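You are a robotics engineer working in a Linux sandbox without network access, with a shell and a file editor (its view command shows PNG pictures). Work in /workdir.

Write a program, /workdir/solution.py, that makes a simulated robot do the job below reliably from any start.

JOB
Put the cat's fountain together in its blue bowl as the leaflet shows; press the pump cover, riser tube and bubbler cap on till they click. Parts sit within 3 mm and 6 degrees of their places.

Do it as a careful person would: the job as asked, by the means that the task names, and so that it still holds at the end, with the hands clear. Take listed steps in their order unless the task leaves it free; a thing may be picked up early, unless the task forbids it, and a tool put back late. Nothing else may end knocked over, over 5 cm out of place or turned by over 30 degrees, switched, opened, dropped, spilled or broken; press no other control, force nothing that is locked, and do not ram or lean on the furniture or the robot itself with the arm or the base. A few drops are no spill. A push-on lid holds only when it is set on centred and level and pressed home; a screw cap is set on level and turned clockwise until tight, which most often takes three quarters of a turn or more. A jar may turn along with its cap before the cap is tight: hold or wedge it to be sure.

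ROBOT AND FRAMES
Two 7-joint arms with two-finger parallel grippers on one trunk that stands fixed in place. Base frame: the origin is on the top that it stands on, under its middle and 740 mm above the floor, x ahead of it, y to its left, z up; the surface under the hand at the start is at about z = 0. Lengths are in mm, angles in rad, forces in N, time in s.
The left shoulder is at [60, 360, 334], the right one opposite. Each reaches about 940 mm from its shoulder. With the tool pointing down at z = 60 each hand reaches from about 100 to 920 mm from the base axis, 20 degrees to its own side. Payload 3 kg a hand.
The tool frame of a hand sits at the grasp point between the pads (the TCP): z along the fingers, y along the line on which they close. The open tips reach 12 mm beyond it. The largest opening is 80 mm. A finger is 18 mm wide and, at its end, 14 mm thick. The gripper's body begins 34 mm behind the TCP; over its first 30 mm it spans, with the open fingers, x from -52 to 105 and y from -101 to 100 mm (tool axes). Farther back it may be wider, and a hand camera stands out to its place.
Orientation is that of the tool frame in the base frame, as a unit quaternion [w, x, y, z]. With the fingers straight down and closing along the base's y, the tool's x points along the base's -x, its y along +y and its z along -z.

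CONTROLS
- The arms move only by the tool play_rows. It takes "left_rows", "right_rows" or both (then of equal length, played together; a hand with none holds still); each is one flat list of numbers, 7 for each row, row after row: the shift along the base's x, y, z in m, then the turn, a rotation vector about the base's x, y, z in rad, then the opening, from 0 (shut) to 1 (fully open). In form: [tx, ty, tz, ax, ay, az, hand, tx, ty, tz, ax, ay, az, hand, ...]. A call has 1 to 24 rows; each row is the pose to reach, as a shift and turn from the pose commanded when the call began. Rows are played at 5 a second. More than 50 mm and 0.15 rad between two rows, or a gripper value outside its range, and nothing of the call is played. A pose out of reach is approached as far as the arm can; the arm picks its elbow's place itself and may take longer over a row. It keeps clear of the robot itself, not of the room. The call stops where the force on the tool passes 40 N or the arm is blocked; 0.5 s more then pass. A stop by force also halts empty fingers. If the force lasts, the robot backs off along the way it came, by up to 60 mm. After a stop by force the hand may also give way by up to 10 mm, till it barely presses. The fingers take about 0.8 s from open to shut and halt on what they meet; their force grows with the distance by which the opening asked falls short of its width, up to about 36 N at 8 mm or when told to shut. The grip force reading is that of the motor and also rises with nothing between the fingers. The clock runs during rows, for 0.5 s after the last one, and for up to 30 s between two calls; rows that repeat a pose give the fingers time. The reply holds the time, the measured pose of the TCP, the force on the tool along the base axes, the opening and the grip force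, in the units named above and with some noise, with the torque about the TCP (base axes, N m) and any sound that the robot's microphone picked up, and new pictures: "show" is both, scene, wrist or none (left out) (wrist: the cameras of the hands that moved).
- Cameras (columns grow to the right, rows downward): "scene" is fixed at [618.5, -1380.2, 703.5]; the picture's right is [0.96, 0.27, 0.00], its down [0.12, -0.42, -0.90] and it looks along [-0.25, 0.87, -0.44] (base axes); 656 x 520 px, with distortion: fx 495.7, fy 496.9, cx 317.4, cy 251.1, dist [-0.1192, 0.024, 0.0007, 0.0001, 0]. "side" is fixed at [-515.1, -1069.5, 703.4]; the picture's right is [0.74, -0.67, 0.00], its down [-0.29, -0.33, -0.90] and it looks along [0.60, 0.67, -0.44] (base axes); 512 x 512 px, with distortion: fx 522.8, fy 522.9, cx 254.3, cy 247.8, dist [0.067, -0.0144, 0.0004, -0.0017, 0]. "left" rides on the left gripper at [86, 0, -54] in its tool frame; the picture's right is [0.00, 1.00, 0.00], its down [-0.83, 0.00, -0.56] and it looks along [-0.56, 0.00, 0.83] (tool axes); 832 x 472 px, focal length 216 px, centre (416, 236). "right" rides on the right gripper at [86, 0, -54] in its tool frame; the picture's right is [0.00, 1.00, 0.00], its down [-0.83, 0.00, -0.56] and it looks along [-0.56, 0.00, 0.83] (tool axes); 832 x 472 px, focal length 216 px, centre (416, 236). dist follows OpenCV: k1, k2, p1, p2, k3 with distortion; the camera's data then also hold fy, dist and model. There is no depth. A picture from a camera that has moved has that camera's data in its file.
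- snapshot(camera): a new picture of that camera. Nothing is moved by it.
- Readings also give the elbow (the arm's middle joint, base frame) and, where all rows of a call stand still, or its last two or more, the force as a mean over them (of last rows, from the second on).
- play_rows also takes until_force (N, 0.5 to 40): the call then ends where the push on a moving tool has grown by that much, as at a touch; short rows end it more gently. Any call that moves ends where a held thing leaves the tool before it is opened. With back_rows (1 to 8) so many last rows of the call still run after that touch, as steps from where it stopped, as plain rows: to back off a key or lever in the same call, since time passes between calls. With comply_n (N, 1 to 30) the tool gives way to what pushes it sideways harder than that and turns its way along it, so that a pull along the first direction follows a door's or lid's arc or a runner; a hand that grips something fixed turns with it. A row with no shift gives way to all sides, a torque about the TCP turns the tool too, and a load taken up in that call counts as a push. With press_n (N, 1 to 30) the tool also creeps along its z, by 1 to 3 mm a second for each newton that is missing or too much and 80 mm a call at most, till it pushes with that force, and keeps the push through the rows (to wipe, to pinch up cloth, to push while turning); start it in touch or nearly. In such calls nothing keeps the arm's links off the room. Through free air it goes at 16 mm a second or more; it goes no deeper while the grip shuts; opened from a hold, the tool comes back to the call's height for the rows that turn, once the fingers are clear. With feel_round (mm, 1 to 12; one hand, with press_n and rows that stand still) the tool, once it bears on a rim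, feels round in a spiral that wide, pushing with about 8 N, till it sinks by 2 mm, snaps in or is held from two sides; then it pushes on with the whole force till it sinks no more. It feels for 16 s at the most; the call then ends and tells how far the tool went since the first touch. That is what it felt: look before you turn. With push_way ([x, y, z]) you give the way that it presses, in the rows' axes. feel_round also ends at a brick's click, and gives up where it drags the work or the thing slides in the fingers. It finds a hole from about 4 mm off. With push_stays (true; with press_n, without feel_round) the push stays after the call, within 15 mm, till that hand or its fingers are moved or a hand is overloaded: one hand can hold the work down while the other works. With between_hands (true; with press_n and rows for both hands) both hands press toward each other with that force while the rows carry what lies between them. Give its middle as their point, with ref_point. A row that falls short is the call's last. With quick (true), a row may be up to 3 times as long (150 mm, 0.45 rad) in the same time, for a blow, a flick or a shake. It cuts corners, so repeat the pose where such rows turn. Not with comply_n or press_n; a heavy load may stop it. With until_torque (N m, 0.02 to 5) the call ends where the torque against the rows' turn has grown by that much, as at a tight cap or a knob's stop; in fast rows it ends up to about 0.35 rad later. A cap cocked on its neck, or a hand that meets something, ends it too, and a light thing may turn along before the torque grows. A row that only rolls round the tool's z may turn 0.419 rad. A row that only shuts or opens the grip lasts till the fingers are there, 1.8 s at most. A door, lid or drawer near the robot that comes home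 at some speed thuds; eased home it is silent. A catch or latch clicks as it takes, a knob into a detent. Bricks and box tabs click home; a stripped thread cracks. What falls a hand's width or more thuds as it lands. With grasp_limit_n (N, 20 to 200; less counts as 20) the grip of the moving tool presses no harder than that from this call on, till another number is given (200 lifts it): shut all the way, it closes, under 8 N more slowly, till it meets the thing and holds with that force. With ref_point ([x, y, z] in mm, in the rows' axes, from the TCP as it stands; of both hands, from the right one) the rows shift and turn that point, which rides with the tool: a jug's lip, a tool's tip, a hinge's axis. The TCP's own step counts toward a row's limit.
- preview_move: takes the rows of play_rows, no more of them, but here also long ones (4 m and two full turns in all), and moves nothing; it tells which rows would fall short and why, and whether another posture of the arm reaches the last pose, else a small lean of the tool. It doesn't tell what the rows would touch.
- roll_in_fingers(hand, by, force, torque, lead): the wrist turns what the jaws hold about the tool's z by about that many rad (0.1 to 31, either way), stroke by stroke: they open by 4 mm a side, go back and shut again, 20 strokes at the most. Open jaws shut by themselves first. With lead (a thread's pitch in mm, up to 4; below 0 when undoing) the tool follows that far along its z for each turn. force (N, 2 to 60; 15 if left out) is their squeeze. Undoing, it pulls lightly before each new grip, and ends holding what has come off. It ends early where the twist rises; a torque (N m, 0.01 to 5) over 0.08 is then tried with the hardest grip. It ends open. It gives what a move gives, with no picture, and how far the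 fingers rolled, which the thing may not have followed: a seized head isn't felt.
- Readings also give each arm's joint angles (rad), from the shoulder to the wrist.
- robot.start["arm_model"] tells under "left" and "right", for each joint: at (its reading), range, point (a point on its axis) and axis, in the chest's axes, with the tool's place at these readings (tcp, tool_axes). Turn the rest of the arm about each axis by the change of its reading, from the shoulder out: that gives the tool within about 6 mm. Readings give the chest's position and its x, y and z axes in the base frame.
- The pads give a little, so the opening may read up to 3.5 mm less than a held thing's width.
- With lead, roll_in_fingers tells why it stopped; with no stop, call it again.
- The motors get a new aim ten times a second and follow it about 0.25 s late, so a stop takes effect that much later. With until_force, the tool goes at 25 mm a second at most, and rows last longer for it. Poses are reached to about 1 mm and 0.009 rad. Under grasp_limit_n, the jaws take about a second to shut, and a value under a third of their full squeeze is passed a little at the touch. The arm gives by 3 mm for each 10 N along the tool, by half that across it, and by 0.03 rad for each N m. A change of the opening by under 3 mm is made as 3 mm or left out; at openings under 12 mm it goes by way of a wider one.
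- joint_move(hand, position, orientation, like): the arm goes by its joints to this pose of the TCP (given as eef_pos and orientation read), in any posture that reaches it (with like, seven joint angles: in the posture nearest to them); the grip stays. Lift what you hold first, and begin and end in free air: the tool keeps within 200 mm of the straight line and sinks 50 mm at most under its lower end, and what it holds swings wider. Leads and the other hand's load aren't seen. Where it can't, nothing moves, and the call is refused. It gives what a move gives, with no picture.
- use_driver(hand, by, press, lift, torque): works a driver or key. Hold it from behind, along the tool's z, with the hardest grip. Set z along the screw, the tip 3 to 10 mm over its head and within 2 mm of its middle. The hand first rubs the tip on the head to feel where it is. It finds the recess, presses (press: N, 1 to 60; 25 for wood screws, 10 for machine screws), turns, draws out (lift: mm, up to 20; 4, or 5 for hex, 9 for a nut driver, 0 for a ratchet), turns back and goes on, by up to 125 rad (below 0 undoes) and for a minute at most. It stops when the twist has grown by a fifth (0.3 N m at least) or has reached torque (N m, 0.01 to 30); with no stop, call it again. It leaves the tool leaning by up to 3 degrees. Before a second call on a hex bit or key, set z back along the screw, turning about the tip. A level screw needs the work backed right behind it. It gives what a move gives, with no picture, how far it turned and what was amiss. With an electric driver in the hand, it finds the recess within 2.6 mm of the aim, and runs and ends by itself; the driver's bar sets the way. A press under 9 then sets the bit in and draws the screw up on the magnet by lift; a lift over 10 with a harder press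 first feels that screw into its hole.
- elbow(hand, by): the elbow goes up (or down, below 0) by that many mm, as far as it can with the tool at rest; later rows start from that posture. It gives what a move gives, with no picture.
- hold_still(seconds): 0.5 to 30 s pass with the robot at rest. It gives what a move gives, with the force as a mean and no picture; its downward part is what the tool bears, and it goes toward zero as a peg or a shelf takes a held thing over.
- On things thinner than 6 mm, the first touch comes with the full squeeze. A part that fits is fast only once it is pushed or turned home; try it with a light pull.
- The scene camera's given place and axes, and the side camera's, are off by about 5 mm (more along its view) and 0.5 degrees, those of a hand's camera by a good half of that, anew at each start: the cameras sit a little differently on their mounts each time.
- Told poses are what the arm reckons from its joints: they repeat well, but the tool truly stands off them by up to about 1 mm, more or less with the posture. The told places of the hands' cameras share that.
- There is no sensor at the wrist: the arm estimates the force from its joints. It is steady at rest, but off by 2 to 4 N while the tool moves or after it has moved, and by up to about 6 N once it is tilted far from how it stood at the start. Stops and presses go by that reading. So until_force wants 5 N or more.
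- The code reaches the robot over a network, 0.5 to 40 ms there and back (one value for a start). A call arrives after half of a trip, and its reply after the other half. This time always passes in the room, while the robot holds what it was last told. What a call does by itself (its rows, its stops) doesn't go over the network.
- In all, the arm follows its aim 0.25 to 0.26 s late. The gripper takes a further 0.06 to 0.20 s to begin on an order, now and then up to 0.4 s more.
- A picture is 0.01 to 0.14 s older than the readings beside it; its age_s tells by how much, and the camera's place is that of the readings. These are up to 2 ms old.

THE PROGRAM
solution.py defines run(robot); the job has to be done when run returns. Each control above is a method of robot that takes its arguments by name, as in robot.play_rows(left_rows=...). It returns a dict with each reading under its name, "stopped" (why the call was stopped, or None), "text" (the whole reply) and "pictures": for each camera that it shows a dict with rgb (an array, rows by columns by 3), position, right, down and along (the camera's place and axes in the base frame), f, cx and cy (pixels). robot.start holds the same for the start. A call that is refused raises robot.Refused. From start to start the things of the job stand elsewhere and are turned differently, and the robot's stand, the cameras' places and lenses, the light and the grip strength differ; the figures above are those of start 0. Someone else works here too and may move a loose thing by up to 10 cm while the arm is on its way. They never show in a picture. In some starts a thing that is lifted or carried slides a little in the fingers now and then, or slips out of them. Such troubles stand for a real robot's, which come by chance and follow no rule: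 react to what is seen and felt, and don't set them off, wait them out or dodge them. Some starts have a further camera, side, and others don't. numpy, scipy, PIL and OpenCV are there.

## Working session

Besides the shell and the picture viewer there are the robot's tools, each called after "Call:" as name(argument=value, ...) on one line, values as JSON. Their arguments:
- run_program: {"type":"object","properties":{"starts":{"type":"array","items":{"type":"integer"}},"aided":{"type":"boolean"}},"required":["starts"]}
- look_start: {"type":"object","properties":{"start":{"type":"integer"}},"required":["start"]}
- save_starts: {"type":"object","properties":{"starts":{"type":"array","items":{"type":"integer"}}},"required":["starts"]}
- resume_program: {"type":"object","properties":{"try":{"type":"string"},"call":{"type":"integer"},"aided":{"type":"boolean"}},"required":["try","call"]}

Start 0 reads:
time: 0.0
left_eef_pos: [557.5, -48.2, 278.2]
left_orientation: [0.0, 0.0, 1.0, 0.0]
left_force: [0.0, 0.0, 0.0]
left_wrist_torque: [0.0, 0.0, 0.0]
left_grip_width: 80.1
left_gripper_force: 0.1
left_joint angles: [0.613, 0.337, 0.082, 1.758, -0.031, 1.049, 0.707]
left_elbow: [205.1, 249.9, 605.0]
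right_eef_pos: [69.0, -779.5, 357.0]
right_orientation: [0.0, -0.001, 1.0, 0.001]
right_force: [0.0, 0.0, 0.0]
right_wrist_torque: [0.0, 0.0, 0.0]
right_grip_width: 80.1
right_gripper_force: 0.1
right_joint angles: [-1.529, -0.408, -0.017, 2.429, -0.009, 1.122, -1.543]
right_elbow: [56.1, -310.0, 657.1]
chest position: [-0.0, 0.0, 333.9]
chest axes: [[1.0, 0.0, 0.0], [0.0, 1.0, 0.0], [0.0, 0.0, 1.0]]
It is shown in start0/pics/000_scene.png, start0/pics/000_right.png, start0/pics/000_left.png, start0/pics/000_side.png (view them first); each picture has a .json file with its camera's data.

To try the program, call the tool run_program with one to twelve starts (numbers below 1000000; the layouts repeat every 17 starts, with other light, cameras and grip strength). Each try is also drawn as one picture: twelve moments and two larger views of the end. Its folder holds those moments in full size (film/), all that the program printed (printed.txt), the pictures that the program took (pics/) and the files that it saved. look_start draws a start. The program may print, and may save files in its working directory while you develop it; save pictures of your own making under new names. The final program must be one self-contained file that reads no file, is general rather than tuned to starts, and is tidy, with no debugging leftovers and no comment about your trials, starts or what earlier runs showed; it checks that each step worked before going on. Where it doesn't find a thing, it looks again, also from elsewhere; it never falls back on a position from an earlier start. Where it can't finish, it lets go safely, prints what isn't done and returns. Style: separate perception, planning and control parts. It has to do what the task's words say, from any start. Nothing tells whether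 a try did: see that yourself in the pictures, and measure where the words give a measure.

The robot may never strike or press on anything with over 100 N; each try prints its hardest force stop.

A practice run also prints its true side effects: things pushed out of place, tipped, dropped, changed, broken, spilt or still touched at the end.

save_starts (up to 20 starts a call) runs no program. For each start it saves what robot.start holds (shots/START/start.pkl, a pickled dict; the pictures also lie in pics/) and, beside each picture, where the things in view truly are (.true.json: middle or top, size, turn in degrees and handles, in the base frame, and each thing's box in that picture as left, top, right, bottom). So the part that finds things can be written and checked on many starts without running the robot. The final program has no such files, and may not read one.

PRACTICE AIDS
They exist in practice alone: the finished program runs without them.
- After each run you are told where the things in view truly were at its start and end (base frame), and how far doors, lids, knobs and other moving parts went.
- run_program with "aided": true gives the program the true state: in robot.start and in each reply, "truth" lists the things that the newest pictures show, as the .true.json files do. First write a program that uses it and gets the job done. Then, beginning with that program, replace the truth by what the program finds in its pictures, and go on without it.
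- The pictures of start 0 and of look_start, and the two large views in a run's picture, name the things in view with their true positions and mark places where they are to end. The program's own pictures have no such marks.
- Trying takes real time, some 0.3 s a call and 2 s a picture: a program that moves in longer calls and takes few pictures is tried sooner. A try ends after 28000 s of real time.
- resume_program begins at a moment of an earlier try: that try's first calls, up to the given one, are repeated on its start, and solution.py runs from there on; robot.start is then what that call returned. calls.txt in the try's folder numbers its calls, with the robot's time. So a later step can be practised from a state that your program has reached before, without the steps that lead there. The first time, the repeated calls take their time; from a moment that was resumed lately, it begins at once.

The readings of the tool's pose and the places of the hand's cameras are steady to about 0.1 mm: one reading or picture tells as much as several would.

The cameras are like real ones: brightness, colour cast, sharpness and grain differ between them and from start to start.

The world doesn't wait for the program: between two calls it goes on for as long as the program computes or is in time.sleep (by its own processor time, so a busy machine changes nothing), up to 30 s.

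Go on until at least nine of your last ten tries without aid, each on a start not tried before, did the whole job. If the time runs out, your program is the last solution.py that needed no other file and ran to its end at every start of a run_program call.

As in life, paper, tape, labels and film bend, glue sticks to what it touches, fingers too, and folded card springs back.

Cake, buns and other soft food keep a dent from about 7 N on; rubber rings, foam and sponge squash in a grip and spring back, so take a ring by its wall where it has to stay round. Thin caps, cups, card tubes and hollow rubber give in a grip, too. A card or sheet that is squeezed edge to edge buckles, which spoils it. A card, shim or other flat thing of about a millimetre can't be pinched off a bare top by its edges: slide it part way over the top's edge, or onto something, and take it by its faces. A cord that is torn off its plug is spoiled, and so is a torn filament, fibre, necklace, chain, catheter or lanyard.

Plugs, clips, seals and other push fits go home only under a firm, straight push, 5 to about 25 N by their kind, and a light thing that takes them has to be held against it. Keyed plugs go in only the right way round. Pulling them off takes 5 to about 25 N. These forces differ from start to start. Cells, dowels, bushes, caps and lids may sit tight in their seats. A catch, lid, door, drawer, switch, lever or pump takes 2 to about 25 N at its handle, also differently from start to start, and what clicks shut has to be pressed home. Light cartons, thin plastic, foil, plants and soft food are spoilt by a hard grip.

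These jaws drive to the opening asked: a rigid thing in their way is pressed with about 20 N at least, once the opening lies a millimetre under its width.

```bash
cd /workdir; ls -laR . | head -50; cat start0/pics/*.json; nproc; free -g; python3 -V; python3 -c "import cv2, scipy, numpy; print(cv2.__version__, scipy.__version__, numpy.__version__)"
```

```text
.:
total 16
drwxr-xr-x  4 agent agent 4096 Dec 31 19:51 .
drwxr-xr-x 22 root  root  4096 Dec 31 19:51 ..
drwxr-xr-x  2 agent agent 4096 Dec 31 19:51 pics
drwxr-xr-x  3 agent agent 4096 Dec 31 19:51 start0

./pics:
total 8
drwxr-xr-x 2 agent agent 4096 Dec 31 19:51 .
drwxr-xr-x 4 agent agent 4096 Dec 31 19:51 ..

./start0:
total 12
drwxr-xr-x 3 agent agent 4096 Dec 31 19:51 .
drwxr-xr-x 4 agent agent 4096 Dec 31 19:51 ..
drwxr-xr-x 2 agent agent 4096 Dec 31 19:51 pics

./start0/pics:
total 2128
drwxr-xr-x 2 agent agent   4096 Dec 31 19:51 .
drwxr-xr-x 3 agent agent   4096 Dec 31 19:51 ..
-rw-r--r-- 1 agent agent    193 Jan  1  1970 000_left.json
-rw-r--r-- 1 agent agent 498266 Jan  1  1970 000_left.png
-rw-r--r-- 1 agent agent    194 Jan  1  1970 000_right.json
-rw-r--r-- 1 agent agent 638662 Jan  1  1970 000_right.png
-rw-r--r-- 1 agent agent    272 Jan  1  1970 000_scene.json
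-rw-r--r-- 1 agent agent 566660 Jan  1  1970 000_scene.png
-rw-r--r-- 1 agent agent    275 Jan  1  1970 000_side.json
-rw-r--r-- 1 agent agent 446081 Jan  1  1970 000_side.png
{"position": [472.5, -47.9, 332.8], "right": [-0.0024, 1.0, -0.0004], "down": [0.8277, 0.0022, 0.5612], "along": [0.5612, 0.0011, -0.8277], "f": 216.4, "cx": 416.0, "cy": 236.0, "age_s": 0.022}{"position": [-17.0, -780.4, 411.1], "right": [-0.0031, 1.0, -0.0002], "down": [0.8277, 0.0026, 0.5612], "along": [0.5612, 0.0016, -0.8277], "f": 216.4, "cx": 416.0, "cy": 236.0, "age_s": 0.033}{"position": [618.5, -1380.2, 703.5], "right": [0.9622, 0.2725, 0.0], "down": [0.119, -0.4203, -0.8996], "along": [-0.2451, 0.8655, -0.4368], "f": 495.7, "cx": 317.4, "cy": 251.1, "fy": 496.9, "dist": [-0.1192, 0.024, 0.0007, 0.0001, 0], "model": "radial", "age_s": 0.044}{"position": [-515.1, -1069.5, 703.4], "right": [0.743, -0.6693, 0.0], "down": [-0.2943, -0.3267, -0.8981], "along": [0.6011, 0.6673, -0.4398], "f": 522.8, "cx": 254.3, "cy": 247.8, "fy": 522.9, "dist": [0.067, -0.0144, 0.0004, -0.0017, 0], "model": "radial", "age_s": 0.095}2
               total        used        free      shared  buff/cache   available
Mem:               3           0           3           0           0           3
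Swap:              0           0           0
Python 3.13.15
4.12.0 1.16.1 2.3.5
```

View /workdir/start0/pics/000_scene.png

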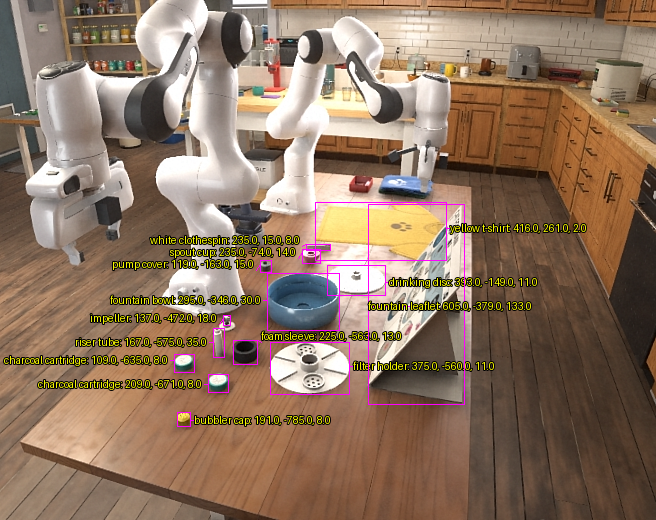

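View /workdir/start0/pics/000_left.png

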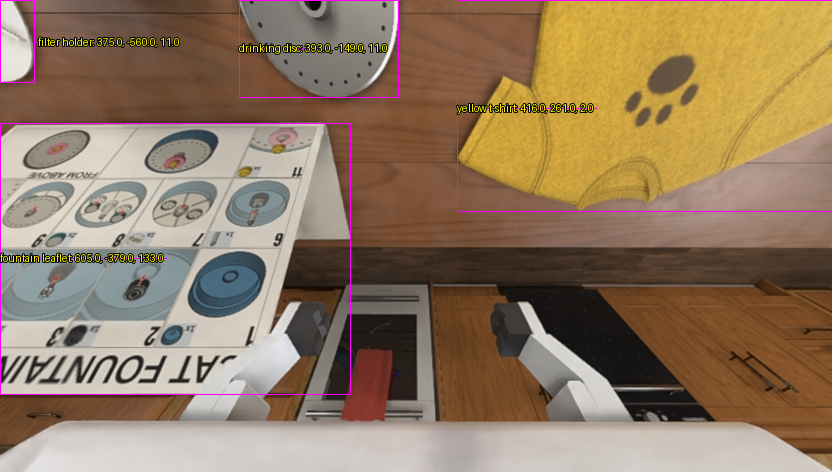

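View /workdir/start0/pics/000_right.png

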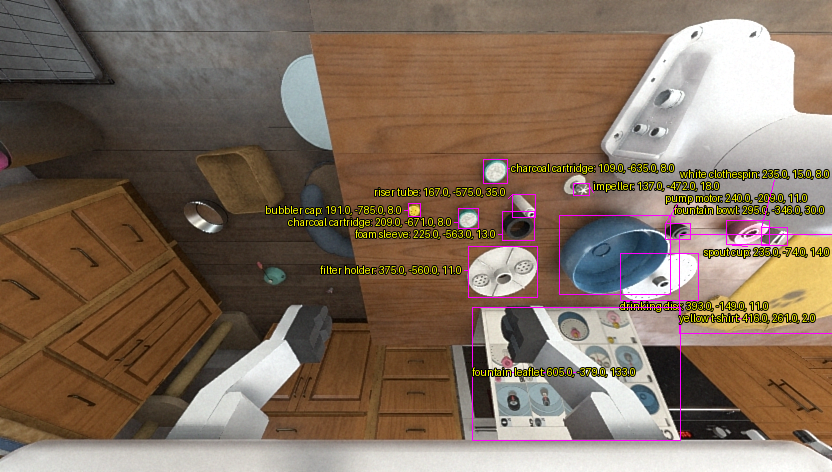

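View /workdir/start0/pics/000_side.png

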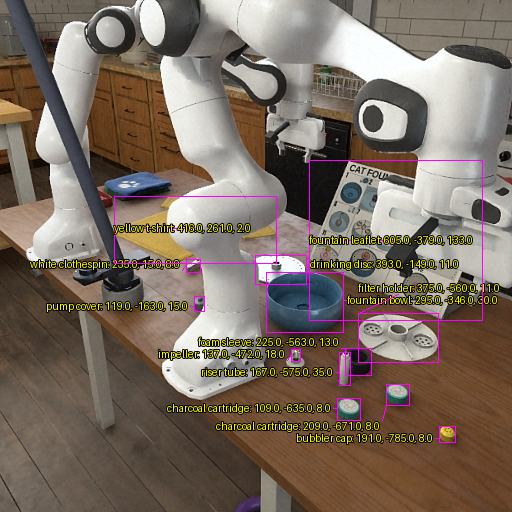

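Call:
save_starts(starts=[0,1,2,3,4,5,6,7,8,9,10,11,12,13,14,15,16])

```text
shots/0: start.pkl, pics/000_scene.true.json, pics/000_right.true.json, pics/000_left.true.json, pics/000_side.true.json
shots/1: start.pkl, pics/000_scene.true.json, pics/000_right.true.json, pics/000_left.true.json, pics/000_side.true.json
shots/2: start.pkl, pics/000_scene.true.json, pics/000_right.true.json, pics/000_left.true.json, pics/000_side.true.json
shots/3: start.pkl, pics/000_scene.true.json, pics/000_right.true.json, pics/000_left.true.json, pics/000_side.true.json
shots/4: start.pkl, pics/000_scene.true.json, pics/000_right.true.json, pics/000_left.true.json, pics/000_side.true.json
shots/5: start.pkl, pics/000_scene.true.json, pics/000_right.true.json, pics/000_left.true.json, pics/000_side.true.json
shots/6: start.pkl, pics/000_scene.true.json, pics/000_right.true.json, pics/000_left.true.json, pics/000_side.true.json
shots/7: start.pkl, pics/000_scene.true.json, pics/000_right.true.json, pics/000_left.true.json, pics/000_side.true.json
shots/8: start.pkl, pics/000_scene.true.json, pics/000_right.true.json, pics/000_left.true.json, pics/000_side.true.json
shots/9: start.pkl, pics/000_scene.true.json, pics/000_right.true.json, pics/000_left.true.json, pics/000_side.true.json
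shots/10: start.pkl, pics/000_scene.true.json, pics/000_right.true.json, pics/000_left.true.json, pics/000_side.true.json
shots/11: start.pkl, pics/000_scene.true.json, pics/000_right.true.json, pics/000_left.true.json, pics/000_side.true.json
shots/12: start.pkl, pics/000_scene.true.json, pics/000_right.true.json, pics/000_left.true.json, pics/000_side.true.json
shots/13: start.pkl, pics/000_scene.true.json, pics/000_right.true.json, pics/000_left.true.json, pics/000_side.true.json
shots/14: start.pkl, pics/000_scene.true.json, pics/000_right.true.json, pics/000_left.true.json, pics/000_side.true.json
shots/15: start.pkl, pics/000_scene.true.json, pics/000_right.true.json, pics/000_left.true.json, pics/000_side.true.json
shots/16: start.pkl, pics/000_scene.true.json, pics/000_right.true.json, pics/000_left.true.json, pics/000_side.true.json
```

```bash
cd /workdir; ls shots/0 shots/0/pics; cat shots/0/pics/000_right.true.json; echo; python3 -c "
import pickle
d=pickle.load(open('shots/0/start.pkl','rb'))
for k,v in d.items():
    if k=='pictures':
        for c,p in v.items(): print(c,{a:(b if a!='rgb' else b.shape) for a,b in p.items()})
    else: print(k,repr(v))
"
```

```text
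shots/0:
pics
start.pkl

shots/0/pics:
000_left.json
000_left.png
000_left.true.json
000_right.json
000_right.png
000_right.true.json
000_scene.json
000_scene.png
000_scene.true.json
000_side.json
000_side.png
000_side.true.json
{"time_s": 0.0, "things": [{"name": "fountain bowl", "centre": [295.0, -346.0, 30.0], "size": [184.0, 184.0, 60.0], "yaw": -91.0, "tilt": 0, "foot_top_z": [0.0, 60.0], "box": [559, 215, 670, 294]}, {"name": "pump motor", "centre": [240.0, -209.0, 11.0], "size": [32.0, 32.0, 22.0], "yaw": -78.0, "tilt": 0, "foot_top_z": [0.0, 22.0], "box": [665, 223, 690, 239]}, {"name": "impeller", "centre": [137.0, -472.0, 18.0], "size": [19.0, 19.0, 27.0], "yaw": -126.0, "tilt": 0, "foot_top_z": [4.0, 31.0], "box": [573, 183, 589, 195]}, {"name": "foam sleeve", "centre": [225.0, -563.0, 13.0], "size": [55.0, 55.0, 26.0], "yaw": -90.0, "tilt": 0, "foot_top_z": [0.0, 26.0], "box": [502, 211, 534, 240]}, {"name": "filter holder", "centre": [375.0, -560.0, 11.0], "size": [173.0, 173.0, 22.0], "yaw": -65.0, "tilt": 0, "foot_top_z": [0.0, 22.0], "box": [468, 246, 537, 297]}, {"name": "charcoal cartridge", "centre": [109.0, -635.0, 8.0], "size": [40.0, 40.0, 16.0], "yaw": -129.0, "tilt": 0, "foot_top_z": [0.0, 16.0], "box": [483, 159, 507, 183]}, {"name": "charcoal cartridge", "centre": [209.0, -671.0, 8.0], "size": [40.0, 40.0, 16.0], "yaw": -80.0, "tilt": 0, "foot_top_z": [0.0, 16.0], "box": [458, 208, 478, 228]}, {"name": "drinking disc", "centre": [393.0, -149.0, 11.0], "size": [168.0, 168.0, 22.0], "yaw": -91.0, "tilt": 0, "foot_top_z": [0.0, 22.0], "box": [620, 253, 698, 300]}, {"name": "spout cup", "centre": [235.0, -74.0, 14.0], "size": [54.0, 54.0, 28.0], "yaw": -115.0, "tilt": 0, "foot_top_z": [0.0, 28.0], "box": [726, 220, 769, 244]}, {"name": "pump cover",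 "centre": [119.0, -163.0, 15.0], "size": [32.0, 32.0, 29.0], "yaw": -65.0, "tilt": 0, "foot_top_z": [0.0, 29.0]}, {"name": "riser tube", "centre": [167.0, -575.0, 35.0], "size": [18.0, 18.0, 70.0], "yaw": -64.0, "tilt": 0, "foot_top_z": [0.0, 70.0], "box": [512, 194, 535, 217]}, {"name": "bubbler cap", "centre": [191.0, -785.0, 8.0], "size": [24.0, 24.0, 16.0], "yaw": -108.0, "tilt": 0, "foot_top_z": [0.0, 16.0], "box": [408, 203, 420, 216]}, {"name": "fountain leaflet", "centre": [605.0, -379.0, 133.0], "size": [420.0, 193.0, 265.0], "yaw": -90.0, "tilt": 0, "foot_top_z": [0.0, 265.0], "box": [472, 307, 680, 440]}, {"name": "white clothespin", "centre": [235.0, 15.0, 8.0], "size": [76.0, 17.0, 16.0], "yaw": 14.0, "tilt": 0, "foot_top_z": [0.0, 16.0], "box": [761, 227, 787, 245]}, {"name": "yellow t-shirt", "centre": [416.0, 261.0, 2.0], "corners": [[207.0, 67.0, 2.0], [561.0, 24.0, 3.0], [499.0, 525.0, 3.0], [166.0, 398.0, 2.0]], "top_z": 8.0, "own_corners": [[166.0, 398.0, 2.0], [207.0, 67.0, 2.0], [561.0, 24.0, 3.0], [499.0, 525.0, 3.0]], "lies_open": 1.0, "neck": [617.0, 285.0, 2.0], "box": [679, 234, 832, 333]}]}
stopped None
text 'time: 0.0\nleft_eef_pos: [557.5, -48.2, 278.2]\nleft_orientation: [0.0, 0.0, 1.0, 0.0]\nleft_force: [0.0, 0.0, 0.0]\nleft_wrist_torque: [0.0, 0.0, 0.0]\nleft_grip_width: 80.1\nleft_gripper_force: 0.1\nleft_joint angles: [0.613, 0.337, 0.082, 1.758, -0.031, 1.049, 0.707]\nleft_elbow: [205.1, 249.9, 605.0]\nright_eef_pos: [69.0, -779.5, 357.0]\nright_orientation: [0.0, -0.001, 1.0, 0.001]\nright_force: [0.0, 0.0, 0.0]\nright_wrist_torque: [0.0, 0.0, 0.0]\nright_grip_width: 80.1\nright_gripper_force: 0.1\nright_joint angles: [-1.529, -0.408, -0.017, 2.429, -0.009, 1.122, -1.543]\nright_elbow: [56.1, -310.0, 657.1]\nchest position: [-0.0, 0.0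, 333.9]\nchest axes: [[1.0, 0.0, 0.0], [0.0, 1.0, 0.0], [0.0, 0.0, 1.0]]'
time 0.0
left_eef_pos [557.5, -48.2, 278.2]
left_orientation [0.0, 0.0, 1.0, 0.0]
left_force [0.0, 0.0, 0.0]
left_wrist_torque [0.0, 0.0, 0.0]
left_grip_width 80.1
left_gripper_force 0.1
left_joint angles [0.613, 0.337, 0.082, 1.758, -0.031, 1.049, 0.707]
left_elbow [205.1, 249.9, 605.0]
right_eef_pos [69.0, -779.5, 357.0]
right_orientation [0.0, -0.001, 1.0, 0.001]
right_force [0.0, 0.0, 0.0]
right_wrist_torque [0.0, 0.0, 0.0]
right_grip_width 80.1
right_gripper_force 0.1
right_joint angles [-1.529, -0.408, -0.017, 2.429, -0.009, 1.122, -1.543]
right_elbow [56.1, -310.0, 657.1]
chest position [-0.0, 0.0, 333.9]
chest axes [[1.0, 0.0, 0.0], [0.0, 1.0, 0.0], [0.0, 0.0, 1.0]]
scene {'position': array([  618.5, -1380.2,   703.5]), 'right': array([0.9622, 0.2725, 0.    ]), 'down': array([ 0.119 , -0.4203, -0.8996]), 'along': array([-0.2451,  0.8655, -0.4368]), 'f': 495.7, 'cx': 317.4, 'cy': 251.1, 'fy': 496.9, 'dist': array([-1.192e-01,  2.400e-02,  7.000e-04,  1.000e-04,  0.000e+00]), 'model': 'radial', 'age_s': 0.044, 'rgb': (520, 656, 3)}
right {'position': array([ -17. , -780.4,  411.1]), 'right': array([-3.1e-03,  1.0e+00, -2.0e-04]), 'down': array([0.8277, 0.0026, 0.5612]), 'along': array([ 0.5612,  0.0016, -0.8277]), 'f': 216.4, 'cx': 416.0, 'cy': 236.0, 'age_s': 0.033, 'rgb': (472, 832, 3)}
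left {'position': array([472.5, -47.9, 332.8]), 'right': array([-2.4e-03,  1.0e+00, -4.0e-04]), 'down': array([0.8277, 0.0022, 0.5612]), 'along': array([ 0.5612,  0.0011, -0.8277]), 'f': 216.4, 'cx': 416.0, 'cy': 236.0, 'age_s': 0.022, 'rgb': (472, 832, 3)}
side {'position': array([ -515.1, -1069.5,   703.4]), 'right': array([ 0.743 , -0.6693,  0.    ]), 'down': array([-0.2943, -0.3267, -0.8981]), 'along': array([ 0.6011,  0.6673, -0.4398]), 'f': 522.8, 'cx': 254.3, 'cy': 247.8, 'fy': 522.9, 'dist': array([ 0.067 , -0.0144,  0.0004, -0.0017,  0.    ]), 'model': 'radial', 'age_s': 0.095, 'rgb': (512, 512, 3)}
arm_model {'left': {'at': [0.61313, 0.33615, 0.08255, 1.75772, -0.03176, 1.04947, 0.70721], 'range': [[-2.86234, 2.86234], [-1.72788, 1.72788], [-2.86234, 2.86234], [0.10472, 3.03687], [-2.86234, 2.86234], [-0.57596, 3.12414], [-3.64774, 2.07694]], 'point': [[60.0, 360.0, 0.0], [60.0, 360.0, 0.0], [145.2, 300.0, 298.4], [204.8, 249.8, 271.2], [490.9, 8.9, 151.3], [490.9, 8.9, 151.3], [557.8, -48.2, 44.3]], 'axis': [[0.0, 0.0, -1.0], [0.5754, 0.8178, 0.0], [-0.2697, 0.1898, -0.944], [0.6372, 0.7702, -0.0272], [-0.6592, 0.563, 0.4984], [0.6495, 0.7603, 0.0003], [0.0002, -0.0005, 1.0]], 'slides': [False, False, False, False, False, False, False], 'tcp': [557.7, -48.2, -55.7], 'tool_axes': [[-1.0, -0.0002, 0.0002], [-0.0002, 1.0, 0.0005], [-0.0002, 0.0005, -1.0]]}, 'right': {'at': [-1.52943, -0.40823, -0.01815, 2.42897, -0.0082, 1.1219, -1.54374], 'range': [[-2.86234, 2.86234], [-1.72788, 1.72788], [-2.86234, 2.86234], [0.10472, 3.03687], [-2.86234, 2.86234], [-0.57596, 3.12414], [-3.64774, 2.07694]], 'point': [[60.0, -360.0, 0.0], [60.0, -360.0, 0.0], [54.8, -234.6, 290.1], [56.4, -310.3, 322.8], [66.5, -691.9, 230.1], [66.5, -691.9, 230.1], [69.0, -779.7, 123.0]], 'axis':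 [[0.0, 0.0, 1.0], [0.9991, 0.0414, 0.0], [-0.0164, 0.3967, 0.9178], [0.9997, 0.0246, 0.0072], [0.0253, -0.9001, -0.4349], [0.9996, 0.0282, -0.0002], [-0.0002, 0.0009, -1.0]], 'slides': [False, False, False, False, False, False, False], 'tcp': [69.0, -779.6, 23.0], 'tool_axes': [[-1.0, -0.0012, 0.0002], [-0.0012, 1.0, 0.0009], [-0.0002, 0.0009, -1.0]]}}
```

```bash
cd /workdir; cat shots/0/pics/000_scene.true.json; which gcc g++ cc; pip list 2>/dev/null
```

```text
{"time_s": 0.0, "things": [{"name": "fountain bowl", "centre": [295.0, -346.0, 30.0], "size": [184.0, 184.0, 60.0], "yaw": -91.0, "tilt": 0, "foot_top_z": [0.0, 60.0], "box": [267, 273, 339, 330]}, {"name": "pump motor", "centre": [240.0, -209.0, 11.0], "size": [32.0, 32.0, 22.0], "yaw": -78.0, "tilt": 0, "foot_top_z": [0.0, 22.0]}, {"name": "impeller", "centre": [137.0, -472.0, 18.0], "size": [19.0, 19.0, 27.0], "yaw": -126.0, "tilt": 0, "foot_top_z": [4.0, 31.0], "box": [223, 315, 230, 325]}, {"name": "foam sleeve", "centre": [225.0, -563.0, 13.0], "size": [55.0, 55.0, 26.0], "yaw": -90.0, "tilt": 0, "foot_top_z": [0.0, 26.0], "box": [233, 340, 257, 364]}, {"name": "filter holder", "centre": [375.0, -560.0, 11.0], "size": [173.0, 173.0, 22.0], "yaw": -65.0, "tilt": 0, "foot_top_z": [0.0, 22.0], "box": [270, 342, 349, 394]}, {"name": "charcoal cartridge", "centre": [109.0, -635.0, 8.0], "size": [40.0, 40.0, 16.0], "yaw": -129.0, "tilt": 0, "foot_top_z": [0.0, 16.0], "box": [174, 354, 194, 372]}, {"name": "charcoal cartridge", "centre": [209.0, -671.0, 8.0], "size": [40.0, 40.0, 16.0], "yaw": -80.0, "tilt": 0, "foot_top_z": [0.0, 16.0], "box": [208, 374, 228, 392]}, {"name": "drinking disc", "centre": [393.0, -149.0, 11.0], "size": [168.0, 168.0, 22.0], "yaw": -91.0, "tilt": 0, "foot_top_z": [0.0, 22.0], "box":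 [327, 265, 385, 295]}, {"name": "spout cup", "centre": [235.0, -74.0, 14.0], "size": [54.0, 54.0, 28.0], "yaw": -115.0, "tilt": 0, "foot_top_z": [0.0, 28.0], "box": [302, 249, 320, 263]}, {"name": "pump cover", "centre": [119.0, -163.0, 15.0], "size": [32.0, 32.0, 29.0], "yaw": -65.0, "tilt": 0, "foot_top_z": [0.0, 29.0], "box": [260, 260, 271, 272]}, {"name": "riser tube", "centre": [167.0, -575.0, 35.0], "size": [18.0, 18.0, 70.0], "yaw": -64.0, "tilt": 0, "foot_top_z": [0.0, 70.0], "box": [213, 328, 224, 357]}, {"name": "bubbler cap", "centre": [191.0, -785.0, 8.0], "size": [24.0, 24.0, 16.0], "yaw": -108.0, "tilt": 0, "foot_top_z": [0.0, 16.0], "box": [177, 412, 190, 426]}, {"name": "fountain leaflet", "centre": [605.0, -379.0, 133.0], "size": [420.0, 193.0, 265.0], "yaw": -90.0, "tilt": 0, "foot_top_z": [0.0, 265.0], "box": [368, 204, 464, 404]}, {"name": "white clothespin", "centre": [235.0, 15.0, 8.0], "size": [76.0, 17.0, 16.0], "yaw": 14.0, "tilt": 0, "foot_top_z": [0.0, 16.0], "box": [306, 244, 330, 250]}, {"name": "yellow t-shirt", "centre": [416.0, 261.0, 2.0], "corners": [[207.0, 67.0, 2.0], [561.0, 24.0, 3.0], [499.0, 525.0, 3.0], [166.0, 398.0, 2.0]], "top_z": 8.0, "own_corners": [[166.0, 398.0, 2.0], [207.0, 67.0, 2.0], [561.0, 24.0, 3.0], [499.0, 525.0, 3.0]], "lies_open": 1.0, "neck": [617.0, 285.0, 2.0], "box": [315, 202, 446, 260]}]}which: no gcc in (/usr/local/sbin:/usr/local/bin:/usr/sbin:/usr/bin:/sbin:/bin)
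which: no g++ in (/usr/local/sbin:/usr/local/bin:/usr/sbin:/usr/bin:/sbin:/bin)
which: no cc in (/usr/local/sbin:/usr/local/bin:/usr/sbin:/usr/bin:/sbin:/bin)
```

```bash
cd /workdir; cat > tools_truth.py <<'E'
import json,glob,pickle
def truth(s):
    out={}
    for f in glob.glob(f'shots/{s}/pics/*.true.json'):
        for t in json.load(open(f))['things']:
            if 'centre' in t:
                out[(t['name'],tuple(t['centre']))]=t
    return list(out.values())
def start(s): return pickle.load(open(f'shots/{s}/start.pkl','rb'))
E
python3 -c "
from tools_truth import *
for s in range(17):
    d=start(s)
    print('==',s,list(d['pictures']),d['left_eef_pos'],d['right_eef_pos'],d['pictures']['scene']['position'], d['arm_model']['left']['point'][0],d['chest position'])
    print('   '+'; '.join('%s %s y%s %s'%(t['name'],[int(x) for x in t['centre']],t.get('yaw'),[int(x) for x in t.get('size',[])]) for t in sorted(truth(s),key=lambda t:t['name'])))
"
```

```text
== 0 ['scene', 'right', 'left', 'side'] [557.5, -48.2, 278.2] [69.0, -779.5, 357.0] [  618.5 -1380.2   703.5] [60.0, 360.0, 0.0] [-0.0, 0.0, 333.9]
   bubbler cap [191, -785, 8] y-108.0 [24, 24, 16]; charcoal cartridge [109, -635, 8] y-129.0 [40, 40, 16]; charcoal cartridge [209, -671, 8] y-80.0 [40, 40, 16]; drinking disc [393, -149, 11] y-91.0 [168, 168, 22]; filter holder [375, -560, 11] y-65.0 [173, 173, 22]; foam sleeve [225, -563, 13] y-90.0 [55, 55, 26]; fountain bowl [295, -346, 30] y-91.0 [184, 184, 60]; fountain leaflet [605, -379, 133] y-90.0 [420, 193, 265]; impeller [137, -472, 18] y-126.0 [19, 19, 27]; pump cover [119, -163, 15] y-65.0 [32, 32, 29]; pump motor [240, -209, 11] y-78.0 [32, 32, 22]; riser tube [167, -575, 35] y-64.0 [18, 18, 70]; spout cup [235, -74, 14] y-115.0 [54, 54, 28]; white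 clothespin [235, 15, 8] y14.0 [76, 17, 16]; yellow t-shirt [416, 261, 2] yNone []
== 1 ['scene', 'right', 'left', 'side'] [557.6, -52.9, 354.2] [68.6, -779.5, 330.2] [-106.6  -36.5  890. ] [60.0, 360.0, 0.0] [-0.2, 0.1, 333.9]
   bubbler cap [402, -719, 8] y-67.0 [24, 24, 16]; charcoal cartridge [168, -647, 8] y-88.0 [40, 40, 16]; charcoal cartridge [219, -732, 8] y-55.0 [40, 40, 16]; drinking disc [381, -145, 11] y-98.0 [168, 168, 22]; filter holder [375, -560, 11] y-65.0 [173, 173, 22]; foam sleeve [221, -539, 13] y-94.0 [55, 55, 26]; fountain bowl [310, -350, 30] y-90.0 [184, 184, 60]; fountain leaflet [604, -400, 133] y-90.0 [420, 193, 265]; impeller [144, -457, 18] y-72.0 [19, 19, 27]; pump cover [101, -193, 15] y-116.0 [32, 32, 29]; pump motor [173, -330, 11] y-95.0 [32, 32, 22]; riser tube [161, -573, 35] y-73.0 [18, 18, 70]; spout cup [97, -115, 14] y-128.0 [54, 54, 28]
== 2 ['scene', 'right', 'left', 'side'] [557.4, -51.7, 312.1] [68.8, -779.6, 279.4] [-102.1  -47.3  900.4] [60.0, 360.0, 0.0] [0.1, 0.1, 334.1]
   bubbler cap [186, -713, 8] y-102.0 [24, 24, 16]; charcoal cartridge [134, -624, 8] y-85.0 [40, 40, 16]; charcoal cartridge [216, -806, 8] y-73.0 [40, 40, 16]; drinking disc [396, -162, 11] y-95.0 [168, 168, 22]; filter holder [375, -610, 11] y-65.0 [173, 173, 22]; foam sleeve [184, -546, 13] y-89.0 [55, 55, 26]; fountain bowl [315, -393, 30] y-88.0 [184, 184, 60]; impeller [155, -458, 18] y-99.0 [19, 19, 27]; impeller stand [155, -458, 6] y-99.0 [38, 38, 11]; pump cover [250, -196, 15] y-86.0 [32, 32, 29]; pump motor [181, -273, 11] y-121.0 [32, 32, 22]; riser tube [232, -709, 35] y-71.0 [18, 18, 70]; spout cup [254, -111, 14] y-111.0 [54, 54, 28]; white clothespin [235, -35, 8] y14.0 [76, 17, 16]; yellow t-shirt [416, 211, 2] yNone []
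== 3 ['scene', 'right', 'left', 'side'] [480.7, -69.7, 357.4] [69.0, -779.5, 322.5] [  253.2 -1294.9   658.4] [60.0, 360.0, 0.0] [-0.0, -0.0, 334.1]
   bubbler cap [217, -738, 8] y-74.0 [24, 24, 16]; charcoal cartridge [154, -559, 8] y-70.0 [40, 40, 16]; charcoal cartridge [204, -673, 8] y-73.0 [40, 40, 16]; drinking disc [397, -120, 11] y-97.0 [168, 168, 22]; filter holder [375, -560, 11] y-65.0 [173, 173, 22]; foam sleeve [225, -563, 13] y-90.0 [55, 55, 26]; fountain bowl [283, -348, 30] y-91.0 [184, 184, 60]; impeller [147, -453, 18] y-83.0 [19, 19, 27]; pump cover [265, -123, 15] y-103.0 [32, 32, 29]; pump motor [142, -267, 11] y-112.0 [32, 32, 22]; riser tube [330, -722, 35] y-93.0 [18, 18, 70]; spout cup [138, -138, 14] y-116.0 [54, 54, 28]; white clothespin [235, 15, 8] y14.0 [76, 17, 16]
== 4 ['scene', 'right', 'left', 'side'] [529.2, -87.9, 275.2] [68.1, -780.2, 275.8] [  928.3 -1352.8   804.9] [60.0, 360.0, 0.0] [-0.1, -0.1, 334.1]
   bubbler cap [303, -775, 8] y-75.0 [24, 24, 16]; charcoal cartridge [149, -549, 8] y-73.0 [40, 40, 16]; charcoal cartridge [148, -724, 8] y-120.0 [40, 40, 16]; drinking disc [392, -137, 11] y-86.0 [168, 168, 22]; filter holder [375, -560, 11] y-65.0 [173, 173, 22]; foam sleeve [222, -570, 13] y-95.0 [55, 55, 26]; fountain bowl [310, -350, 30] y-90.0 [184, 184, 60]; fountain leaflet [604, -414, 133] y-90.0 [420, 193, 265]; impeller [143, -429, 18] y-124.0 [19, 19, 27]; pump cover [233, -164, 15] y-102.0 [32, 32, 29]; pump motor [269, -221, 11] y-97.0 [32, 32, 22]; riser tube [328, -719, 35] y-89.0 [18, 18, 70]; spout cup [220, -71, 14] y-93.0 [54, 54, 28]; white clothespin [235, 15, 8] y14.0 [76, 17, 16]
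== 5 ['scene', 'right', 'left', 'side'] [553.1, -86.2, 338.5] [69.2, -779.3, 282.8] [-117.2  -45.1  887.8] [60.0, 360.0, 0.0] [-0.0, -0.1, 334.0]
   bubbler cap [388, -757, 8] y-81.0 [24, 24, 16]; charcoal cartridge [218, -635, 8] y-81.0 [40, 40, 16]; charcoal cartridge [192, -708, 8] y-84.0 [40, 40, 16]; drinking disc [370, -134, 11] y-92.0 [168, 168, 22]; filter holder [375, -560, 11] y-65.0 [173, 173, 22]; foam sleeve [195, -562, 13] y-85.0 [55, 55, 26]; fountain bowl [310, -350, 30] y-90.0 [184, 184, 60]; fountain leaflet [603, -378, 133] y-90.0 [420, 193, 265]; impeller [154, -489, 18] y-73.0 [19, 19, 27]; impeller stand [154, -489, 6] y-73.0 [38, 38, 11]; pump cover [228, -172, 15] y-71.0 [32, 32, 29]; pump motor [180, -285, 11] y-86.0 [32, 32, 22]; riser tube [429, -715, 35] y-114.0 [18, 18, 70]; spout cup [106, -156, 14] y-111.0 [54, 54, 28]
== 6 ['scene', 'right', 'left', 'side'] [558.3, -44.0, 324.6] [69.1, -779.9, 298.8] [-106.6  -37.4  890.4] [60.0, 360.0, 0.0] [-0.1, -0.2, 334.2]
   bubbler cap [205, -779, 8] y-102.0 [24, 24, 16]; charcoal cartridge [129, -559, 8] y-75.0 [40, 40, 16]; charcoal cartridge [177, -726, 8] y-99.0 [40, 40, 16]; drinking disc [394, -135, 11] y-94.0 [168, 168, 22]; filter holder [375, -560, 11] y-65.0 [173, 173, 22]; foam sleeve [213, -579, 13] y-87.0 [55, 55, 26]; fountain bowl [311, -349, 30] y-90.0 [184, 184, 60]; fountain leaflet [607, -278, 133] y-90.0 [420, 193, 265]; impeller [167, -494, 18] y-110.0 [19, 19, 27]; impeller stand [167, -494, 6] y-110.0 [38, 38, 11]; pump cover [151, -191, 15] y-125.0 [32, 32, 29]; pump motor [268, -153, 11] y-87.0 [32, 32, 22]; riser tube [402, -712, 35] y-120.0 [18, 18, 70]; spout cup [141, -66, 14] y-77.0 [54, 54, 28]
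== 7 ['scene', 'right', 'left', 'side'] [612.1, -40.3, 250.5] [69.0, -780.5, 286.6] [  797.3 -1310.7   965.3] [60.0, 360.0, 0.0] [0.2, -0.0, 334.1]
   bubbler cap [384, -754, 8] y-74.0 [24, 24, 16]; charcoal cartridge [141, -525, 8] y-83.0 [40, 40, 16]; charcoal cartridge [123, -706, 8] y-99.0 [40, 40, 16]; drinking disc [366, -132, 11] y-90.0 [168, 168, 22]; filter holder [375, -560, 11] y-65.0 [173, 173, 22]; foam sleeve [218, -574, 13] y-89.0 [55, 55, 26]; fountain bowl [310, -350, 30] y-90.0 [184, 184, 60]; fountain leaflet [604, -400, 133] y-90.0 [420, 193, 265]; impeller [172, -438, 18] y-122.0 [19, 19, 27]; pump cover [215, -175, 15] y-100.0 [32, 32, 29]; pump motor [148, -236, 11] y-108.0 [32, 32, 22]; riser tube [240, -703, 35] y-64.0 [18, 18, 70]; spout cup [100, -112, 14] y-55.0 [54, 54, 28]; yellow t-shirt [416, 261, 2] yNone []
== 8 ['scene', 'right', 'left', 'side'] [570.2, -108.8, 354.8] [68.6, -780.2, 297.6] [-105.1  -45.   896.1] [60.0, 360.0, 0.0] [-0.0, -0.1, 334.1]
   bubbler cap [283, -852, 8] y-98.0 [24, 24, 16]; charcoal cartridge [158, -754, 8] y-113.0 [40, 40, 16]; charcoal cartridge [154, -688, 8] y-93.0 [40, 40, 16]; drinking disc [381, -233, 11] y-88.0 [168, 168, 22]; filter holder [375, -660, 11] y-65.0 [173, 173, 22]; foam sleeve [170, -605, 13] y-74.0 [55, 55, 26]; fountain bowl [310, -450, 30] y-90.0 [184, 184, 60]; impeller [157, -527, 18] y-101.0 [19, 19, 27]; impeller stand [157, -527, 6] y-101.0 [38, 38, 11]; pump cover [251, -292, 15] y-63.0 [32, 32, 29]; pump motor [192, -302, 11] y-80.0 [32, 32, 22]; riser tube [234, -746, 35] y-58.0 [18, 18, 70]; spout cup [106, -207, 14] y-96.0 [54, 54, 28]
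== 9 ['scene', 'right', 'left', 'side'] [608.8, -62.2, 278.0] [68.3, -780.1, 300.0] [ 1552.8 -1971.8  1228.3] [60.0, 360.0, 0.0] [-0.1, -0.1, 333.9]
   bubbler cap [319, -799, 8] y-90.0 [24, 24, 16]; charcoal cartridge [94, -526, 8] y-88.0 [40, 40, 16]; charcoal cartridge [172, -724, 8] y-78.0 [40, 40, 16]; drinking disc [398, -126, 11] y-91.0 [168, 168, 22]; filter holder [375, -560, 11] y-65.0 [173, 173, 22]; foam sleeve [201, -554, 13] y-92.0 [55, 55, 26]; fountain bowl [310, -350, 30] y-90.0 [184, 184, 60]; fountain leaflet [604, -400, 133] y-90.0 [420, 193, 265]; impeller [134, -442, 18] y-120.0 [19, 19, 27]; pump cover [132, -228, 15] y-78.0 [32, 32, 29]; pump motor [191, -205, 11] y-91.0 [32, 32, 22]; riser tube [382, -728, 35] y-85.0 [18, 18, 70]; spout cup [206, -83, 14] y-106.0 [54, 54, 28]
== 10 ['scene', 'right', 'left', 'side'] [484.6, -24.8, 333.4] [68.7, -779.8, 318.2] [ 1019.2 -1678.7   978.6] [60.0, 360.0, 0.0] [-0.0, -0.0, 333.9]
   bubbler cap [349, -796, 8] y-95.0 [24, 24, 16]; charcoal cartridge [179, -629, 8] y-100.0 [40, 40, 16]; charcoal cartridge [232, -727, 8] y-112.0 [40, 40, 16]; drinking disc [396, -141, 11] y-86.0 [168, 168, 22]; filter holder [375, -560, 11] y-65.0 [173, 173, 22]; foam sleeve [202, -559, 13] y-99.0 [55, 55, 26]; fountain bowl [355, -347, 30] y-92.0 [184, 184, 60]; impeller [164, -478, 18] y-110.0 [19, 19, 27]; impeller stand [164, -478, 6] y-110.0 [38, 38, 11]; pump cover [239, -181, 15] y-102.0 [32, 32, 29]; pump motor [135, -254, 11] y-117.0 [32, 32, 22]; riser tube [339, -744, 35] y-76.0 [18, 18, 70]; spout cup [152, -129, 14] y-119.0 [54, 54, 28]; white clothespin [235, 15, 8] y14.0 [76, 17, 16]; yellow t-shirt [416, 261, 2] yNone []
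== 11 ['scene', 'right', 'left', 'side'] [667.0, -20.5, 269.8] [68.4, -779.6, 250.9] [-123.5  -46.9  885.6] [60.0, 360.0, 0.0] [0.0, -0.2, 334.2]
   bubbler cap [264, -843, 8] y-94.0 [24, 24, 16]; charcoal cartridge [118, -597, 8] y-73.0 [40, 40, 16]; charcoal cartridge [173, -723, 8] y-81.0 [40, 40, 16]; drinking disc [379, -168, 11] y-98.0 [168, 168, 22]; filter holder [375, -610, 11] y-65.0 [173, 173, 22]; foam sleeve [211, -607, 13] y-69.0 [55, 55, 26]; fountain bowl [334, -395, 30] y-87.0 [184, 184, 60]; impeller [189, -500, 18] y-75.0 [19, 19, 27]; impeller stand [189, -500, 6] y-75.0 [38, 38, 11]; pump cover [223, -204, 15] y-63.0 [32, 32, 29]; pump motor [198, -351, 11] y-105.0 [32, 32, 22]; riser tube [285, -761, 35] y-67.0 [18, 18, 70]; spout cup [140, -215, 14] y-54.0 [54, 54, 28]; yellow t-shirt [416, 211, 2] yNone []
== 12 ['scene', 'right', 'left', 'side'] [556.8, -57.4, 340.3] [381.2, -400.2, 325.7] [ 1072.9 -2096.6   783.3] [60.0, 360.0, 0.0] [-0.2, 0.2, 333.9]
   bubbler cap [390, -725, 8] y-87.0 [24, 24, 16]; charcoal cartridge [143, -654, 8] y-121.0 [40, 40, 16]; charcoal cartridge [175, -751, 8] y-65.0 [40, 40, 16]; drinking disc [367, -126, 11] y-91.0 [168, 168, 22]; filter holder [375, -560, 11] y-65.0 [173, 173, 22]; foam sleeve [225, -563, 13] y-90.0 [55, 55, 26]; fountain bowl [312, -346, 30] y-89.0 [184, 184, 60]; fountain leaflet [604, -400, 133] y-90.0 [420, 193, 265]; impeller [197, -480, 18] y-86.0 [19, 19, 27]; impeller stand [197, -480, 6] y-86.0 [38, 38, 11]; pump motor [179, -295, 11] y-69.0 [32, 32, 22]; riser tube [168, -581, 35] y-80.0 [18, 18, 70]; spout cup [136, -82, 14] y-105.0 [54, 54, 28]
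== 13 ['scene', 'right', 'left', 'side'] [484.0, -31.8, 300.6] [68.6, -779.8, 310.1] [ 1008.5 -2074.8   998.5] [60.0, 360.0, 0.0] [0.3, -0.1, 334.1]
   bubbler cap [281, -782, 8] y-96.0 [24, 24, 16]; charcoal cartridge [146, -512, 8] y-84.0 [40, 40, 16]; charcoal cartridge [183, -635, 8] y-106.0 [40, 40, 16]; drinking disc [392, -137, 11] y-100.0 [168, 168, 22]; filter holder [375, -560, 11] y-65.0 [173, 173, 22]; foam sleeve [225, -563, 13] y-90.0 [55, 55, 26]; fountain bowl [314, -348, 30] y-89.0 [184, 184, 60]; fountain leaflet [604, -400, 133] y-90.0 [420, 193, 265]; impeller [221, -487, 18] y-81.0 [19, 19, 27]; pump cover [226, -116, 15] y-88.0 [32, 32, 29]; pump motor [143, -249, 11] y-121.0 [32, 32, 22]; riser tube [188, -726, 35] y-110.0 [18, 18, 70]; spout cup [114, -116, 14] y-102.0 [54, 54, 28]; white clothespin [235, 15, 8] y14.0 [76, 17, 16]; yellow t-shirt [416, 261, 2] yNone []
== 14 ['scene', 'right', 'left', 'side'] [557.6, -49.4, 293.6] [69.0, -779.7, 293.7] [  843.8 -1720.    738.7] [60.0, 360.0, 0.0] [0.1, 0.1, 333.8]
   bubbler cap [222, -764, 8] y-108.0 [24, 24, 16]; charcoal cartridge [194, -631, 8] y-87.0 [40, 40, 16]; charcoal cartridge [105, -701, 8] y-107.0 [40, 40, 16]; drinking disc [378, -125, 11] y-83.0 [168, 168, 22]; filter holder [375, -560, 11] y-65.0 [173, 173, 22]; foam sleeve [203, -546, 13] y-100.0 [55, 55, 26]; fountain bowl [310, -350, 30] y-90.0 [184, 184, 60]; fountain leaflet [604, -403, 133] y-90.0 [420, 193, 265]; impeller [152, -415, 18] y-96.0 [19, 19, 27]; pump cover [207, -198, 15] y-56.0 [32, 32, 29]; pump motor [154, -266, 11] y-105.0 [32, 32, 22]; riser tube [212, -701, 35] y-109.0 [18, 18, 70]; spout cup [111, -103, 14] y-91.0 [54, 54, 28]; white clothespin [235, 15, 8] y14.0 [76, 17, 16]
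== 15 ['scene', 'right', 'left', 'side'] [540.9, -58.3, 301.1] [353.9, -459.1, 308.6] [  200.2 -1976.9   985. ] [60.0, 360.0, 0.0] [0.0, -0.2, 334.0]
   bubbler cap [237, -708, 8] y-109.0 [24, 24, 16]; charcoal cartridge [151, -511, 8] y-59.0 [40, 40, 16]; charcoal cartridge [348, -735, 8] y-107.0 [40, 40, 16]; drinking disc [383, -136, 11] y-88.0 [168, 168, 22]; filter holder [375, -560, 11] y-65.0 [173, 173, 22]; foam sleeve [225, -563, 13] y-90.0 [55, 55, 26]; fountain bowl [330, -345, 30] y-89.0 [184, 184, 60]; fountain leaflet [606, -379, 133] y-90.0 [420, 193, 265]; impeller [195, -394, 18] y-81.0 [19, 19, 27]; impeller stand [195, -394, 6] y-81.0 [38, 38, 11]; pump cover [215, -186, 15] y-79.0 [32, 32, 29]; pump motor [193, -241, 11] y-95.0 [32, 32, 22]; riser tube [216, -632, 35] y-102.0 [18, 18, 70]; spout cup [185, -61, 14] y-80.0 [54, 54, 28]; white clothespin [235, 15, 8] y14.0 [76, 17, 16]
== 16 ['scene', 'right', 'left', 'side'] [548.6, -111.2, 305.7] [68.7, -780.0, 240.6] [-1260.7  -951.8   883.6] [60.0, 360.0, 0.0] [-0.1, 0.0, 333.9]
   bubbler cap [358, -793, 8] y-118.0 [24, 24, 16]; charcoal cartridge [155, -561, 8] y-111.0 [40, 40, 16]; charcoal cartridge [166, -668, 8] y-111.0 [40, 40, 16]; drinking disc [375, -140, 11] y-91.0 [168, 168, 22]; filter holder [375, -560, 11] y-65.0 [173, 173, 22]; foam sleeve [225, -563, 13] y-90.0 [55, 55, 26]; fountain bowl [310, -350, 30] y-90.0 [184, 184, 60]; fountain leaflet [604, -400, 133] y-90.0 [420, 193, 265]; impeller [152, -414, 18] y-108.0 [19, 19, 27]; impeller stand [152, -414, 6] y-108.0 [38, 38, 11]; pump cover [253, -128, 15] y-90.0 [32, 32, 29]; pump motor [167, -311, 11] y-119.0 [32, 32, 22]; riser tube [229, -669, 35] y-112.0 [18, 18, 70]; spout cup [147, -149, 14] y-73.0 [54, 54, 28]
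```

```bash
cd /workdir; python3 -c "
import cv2,numpy as np
ims=[cv2.resize(cv2.imread(f'shots/{s}/pics/000_scene.png'),(492,390),interpolation=cv2.INTER_AREA) for s in range(16)]
cv2.imwrite('pics/all_scene.png',np.vstack([np.hstack(ims[i*4:i*4+4]) for i in range(4)]))
"
```

```text
(no output)
```

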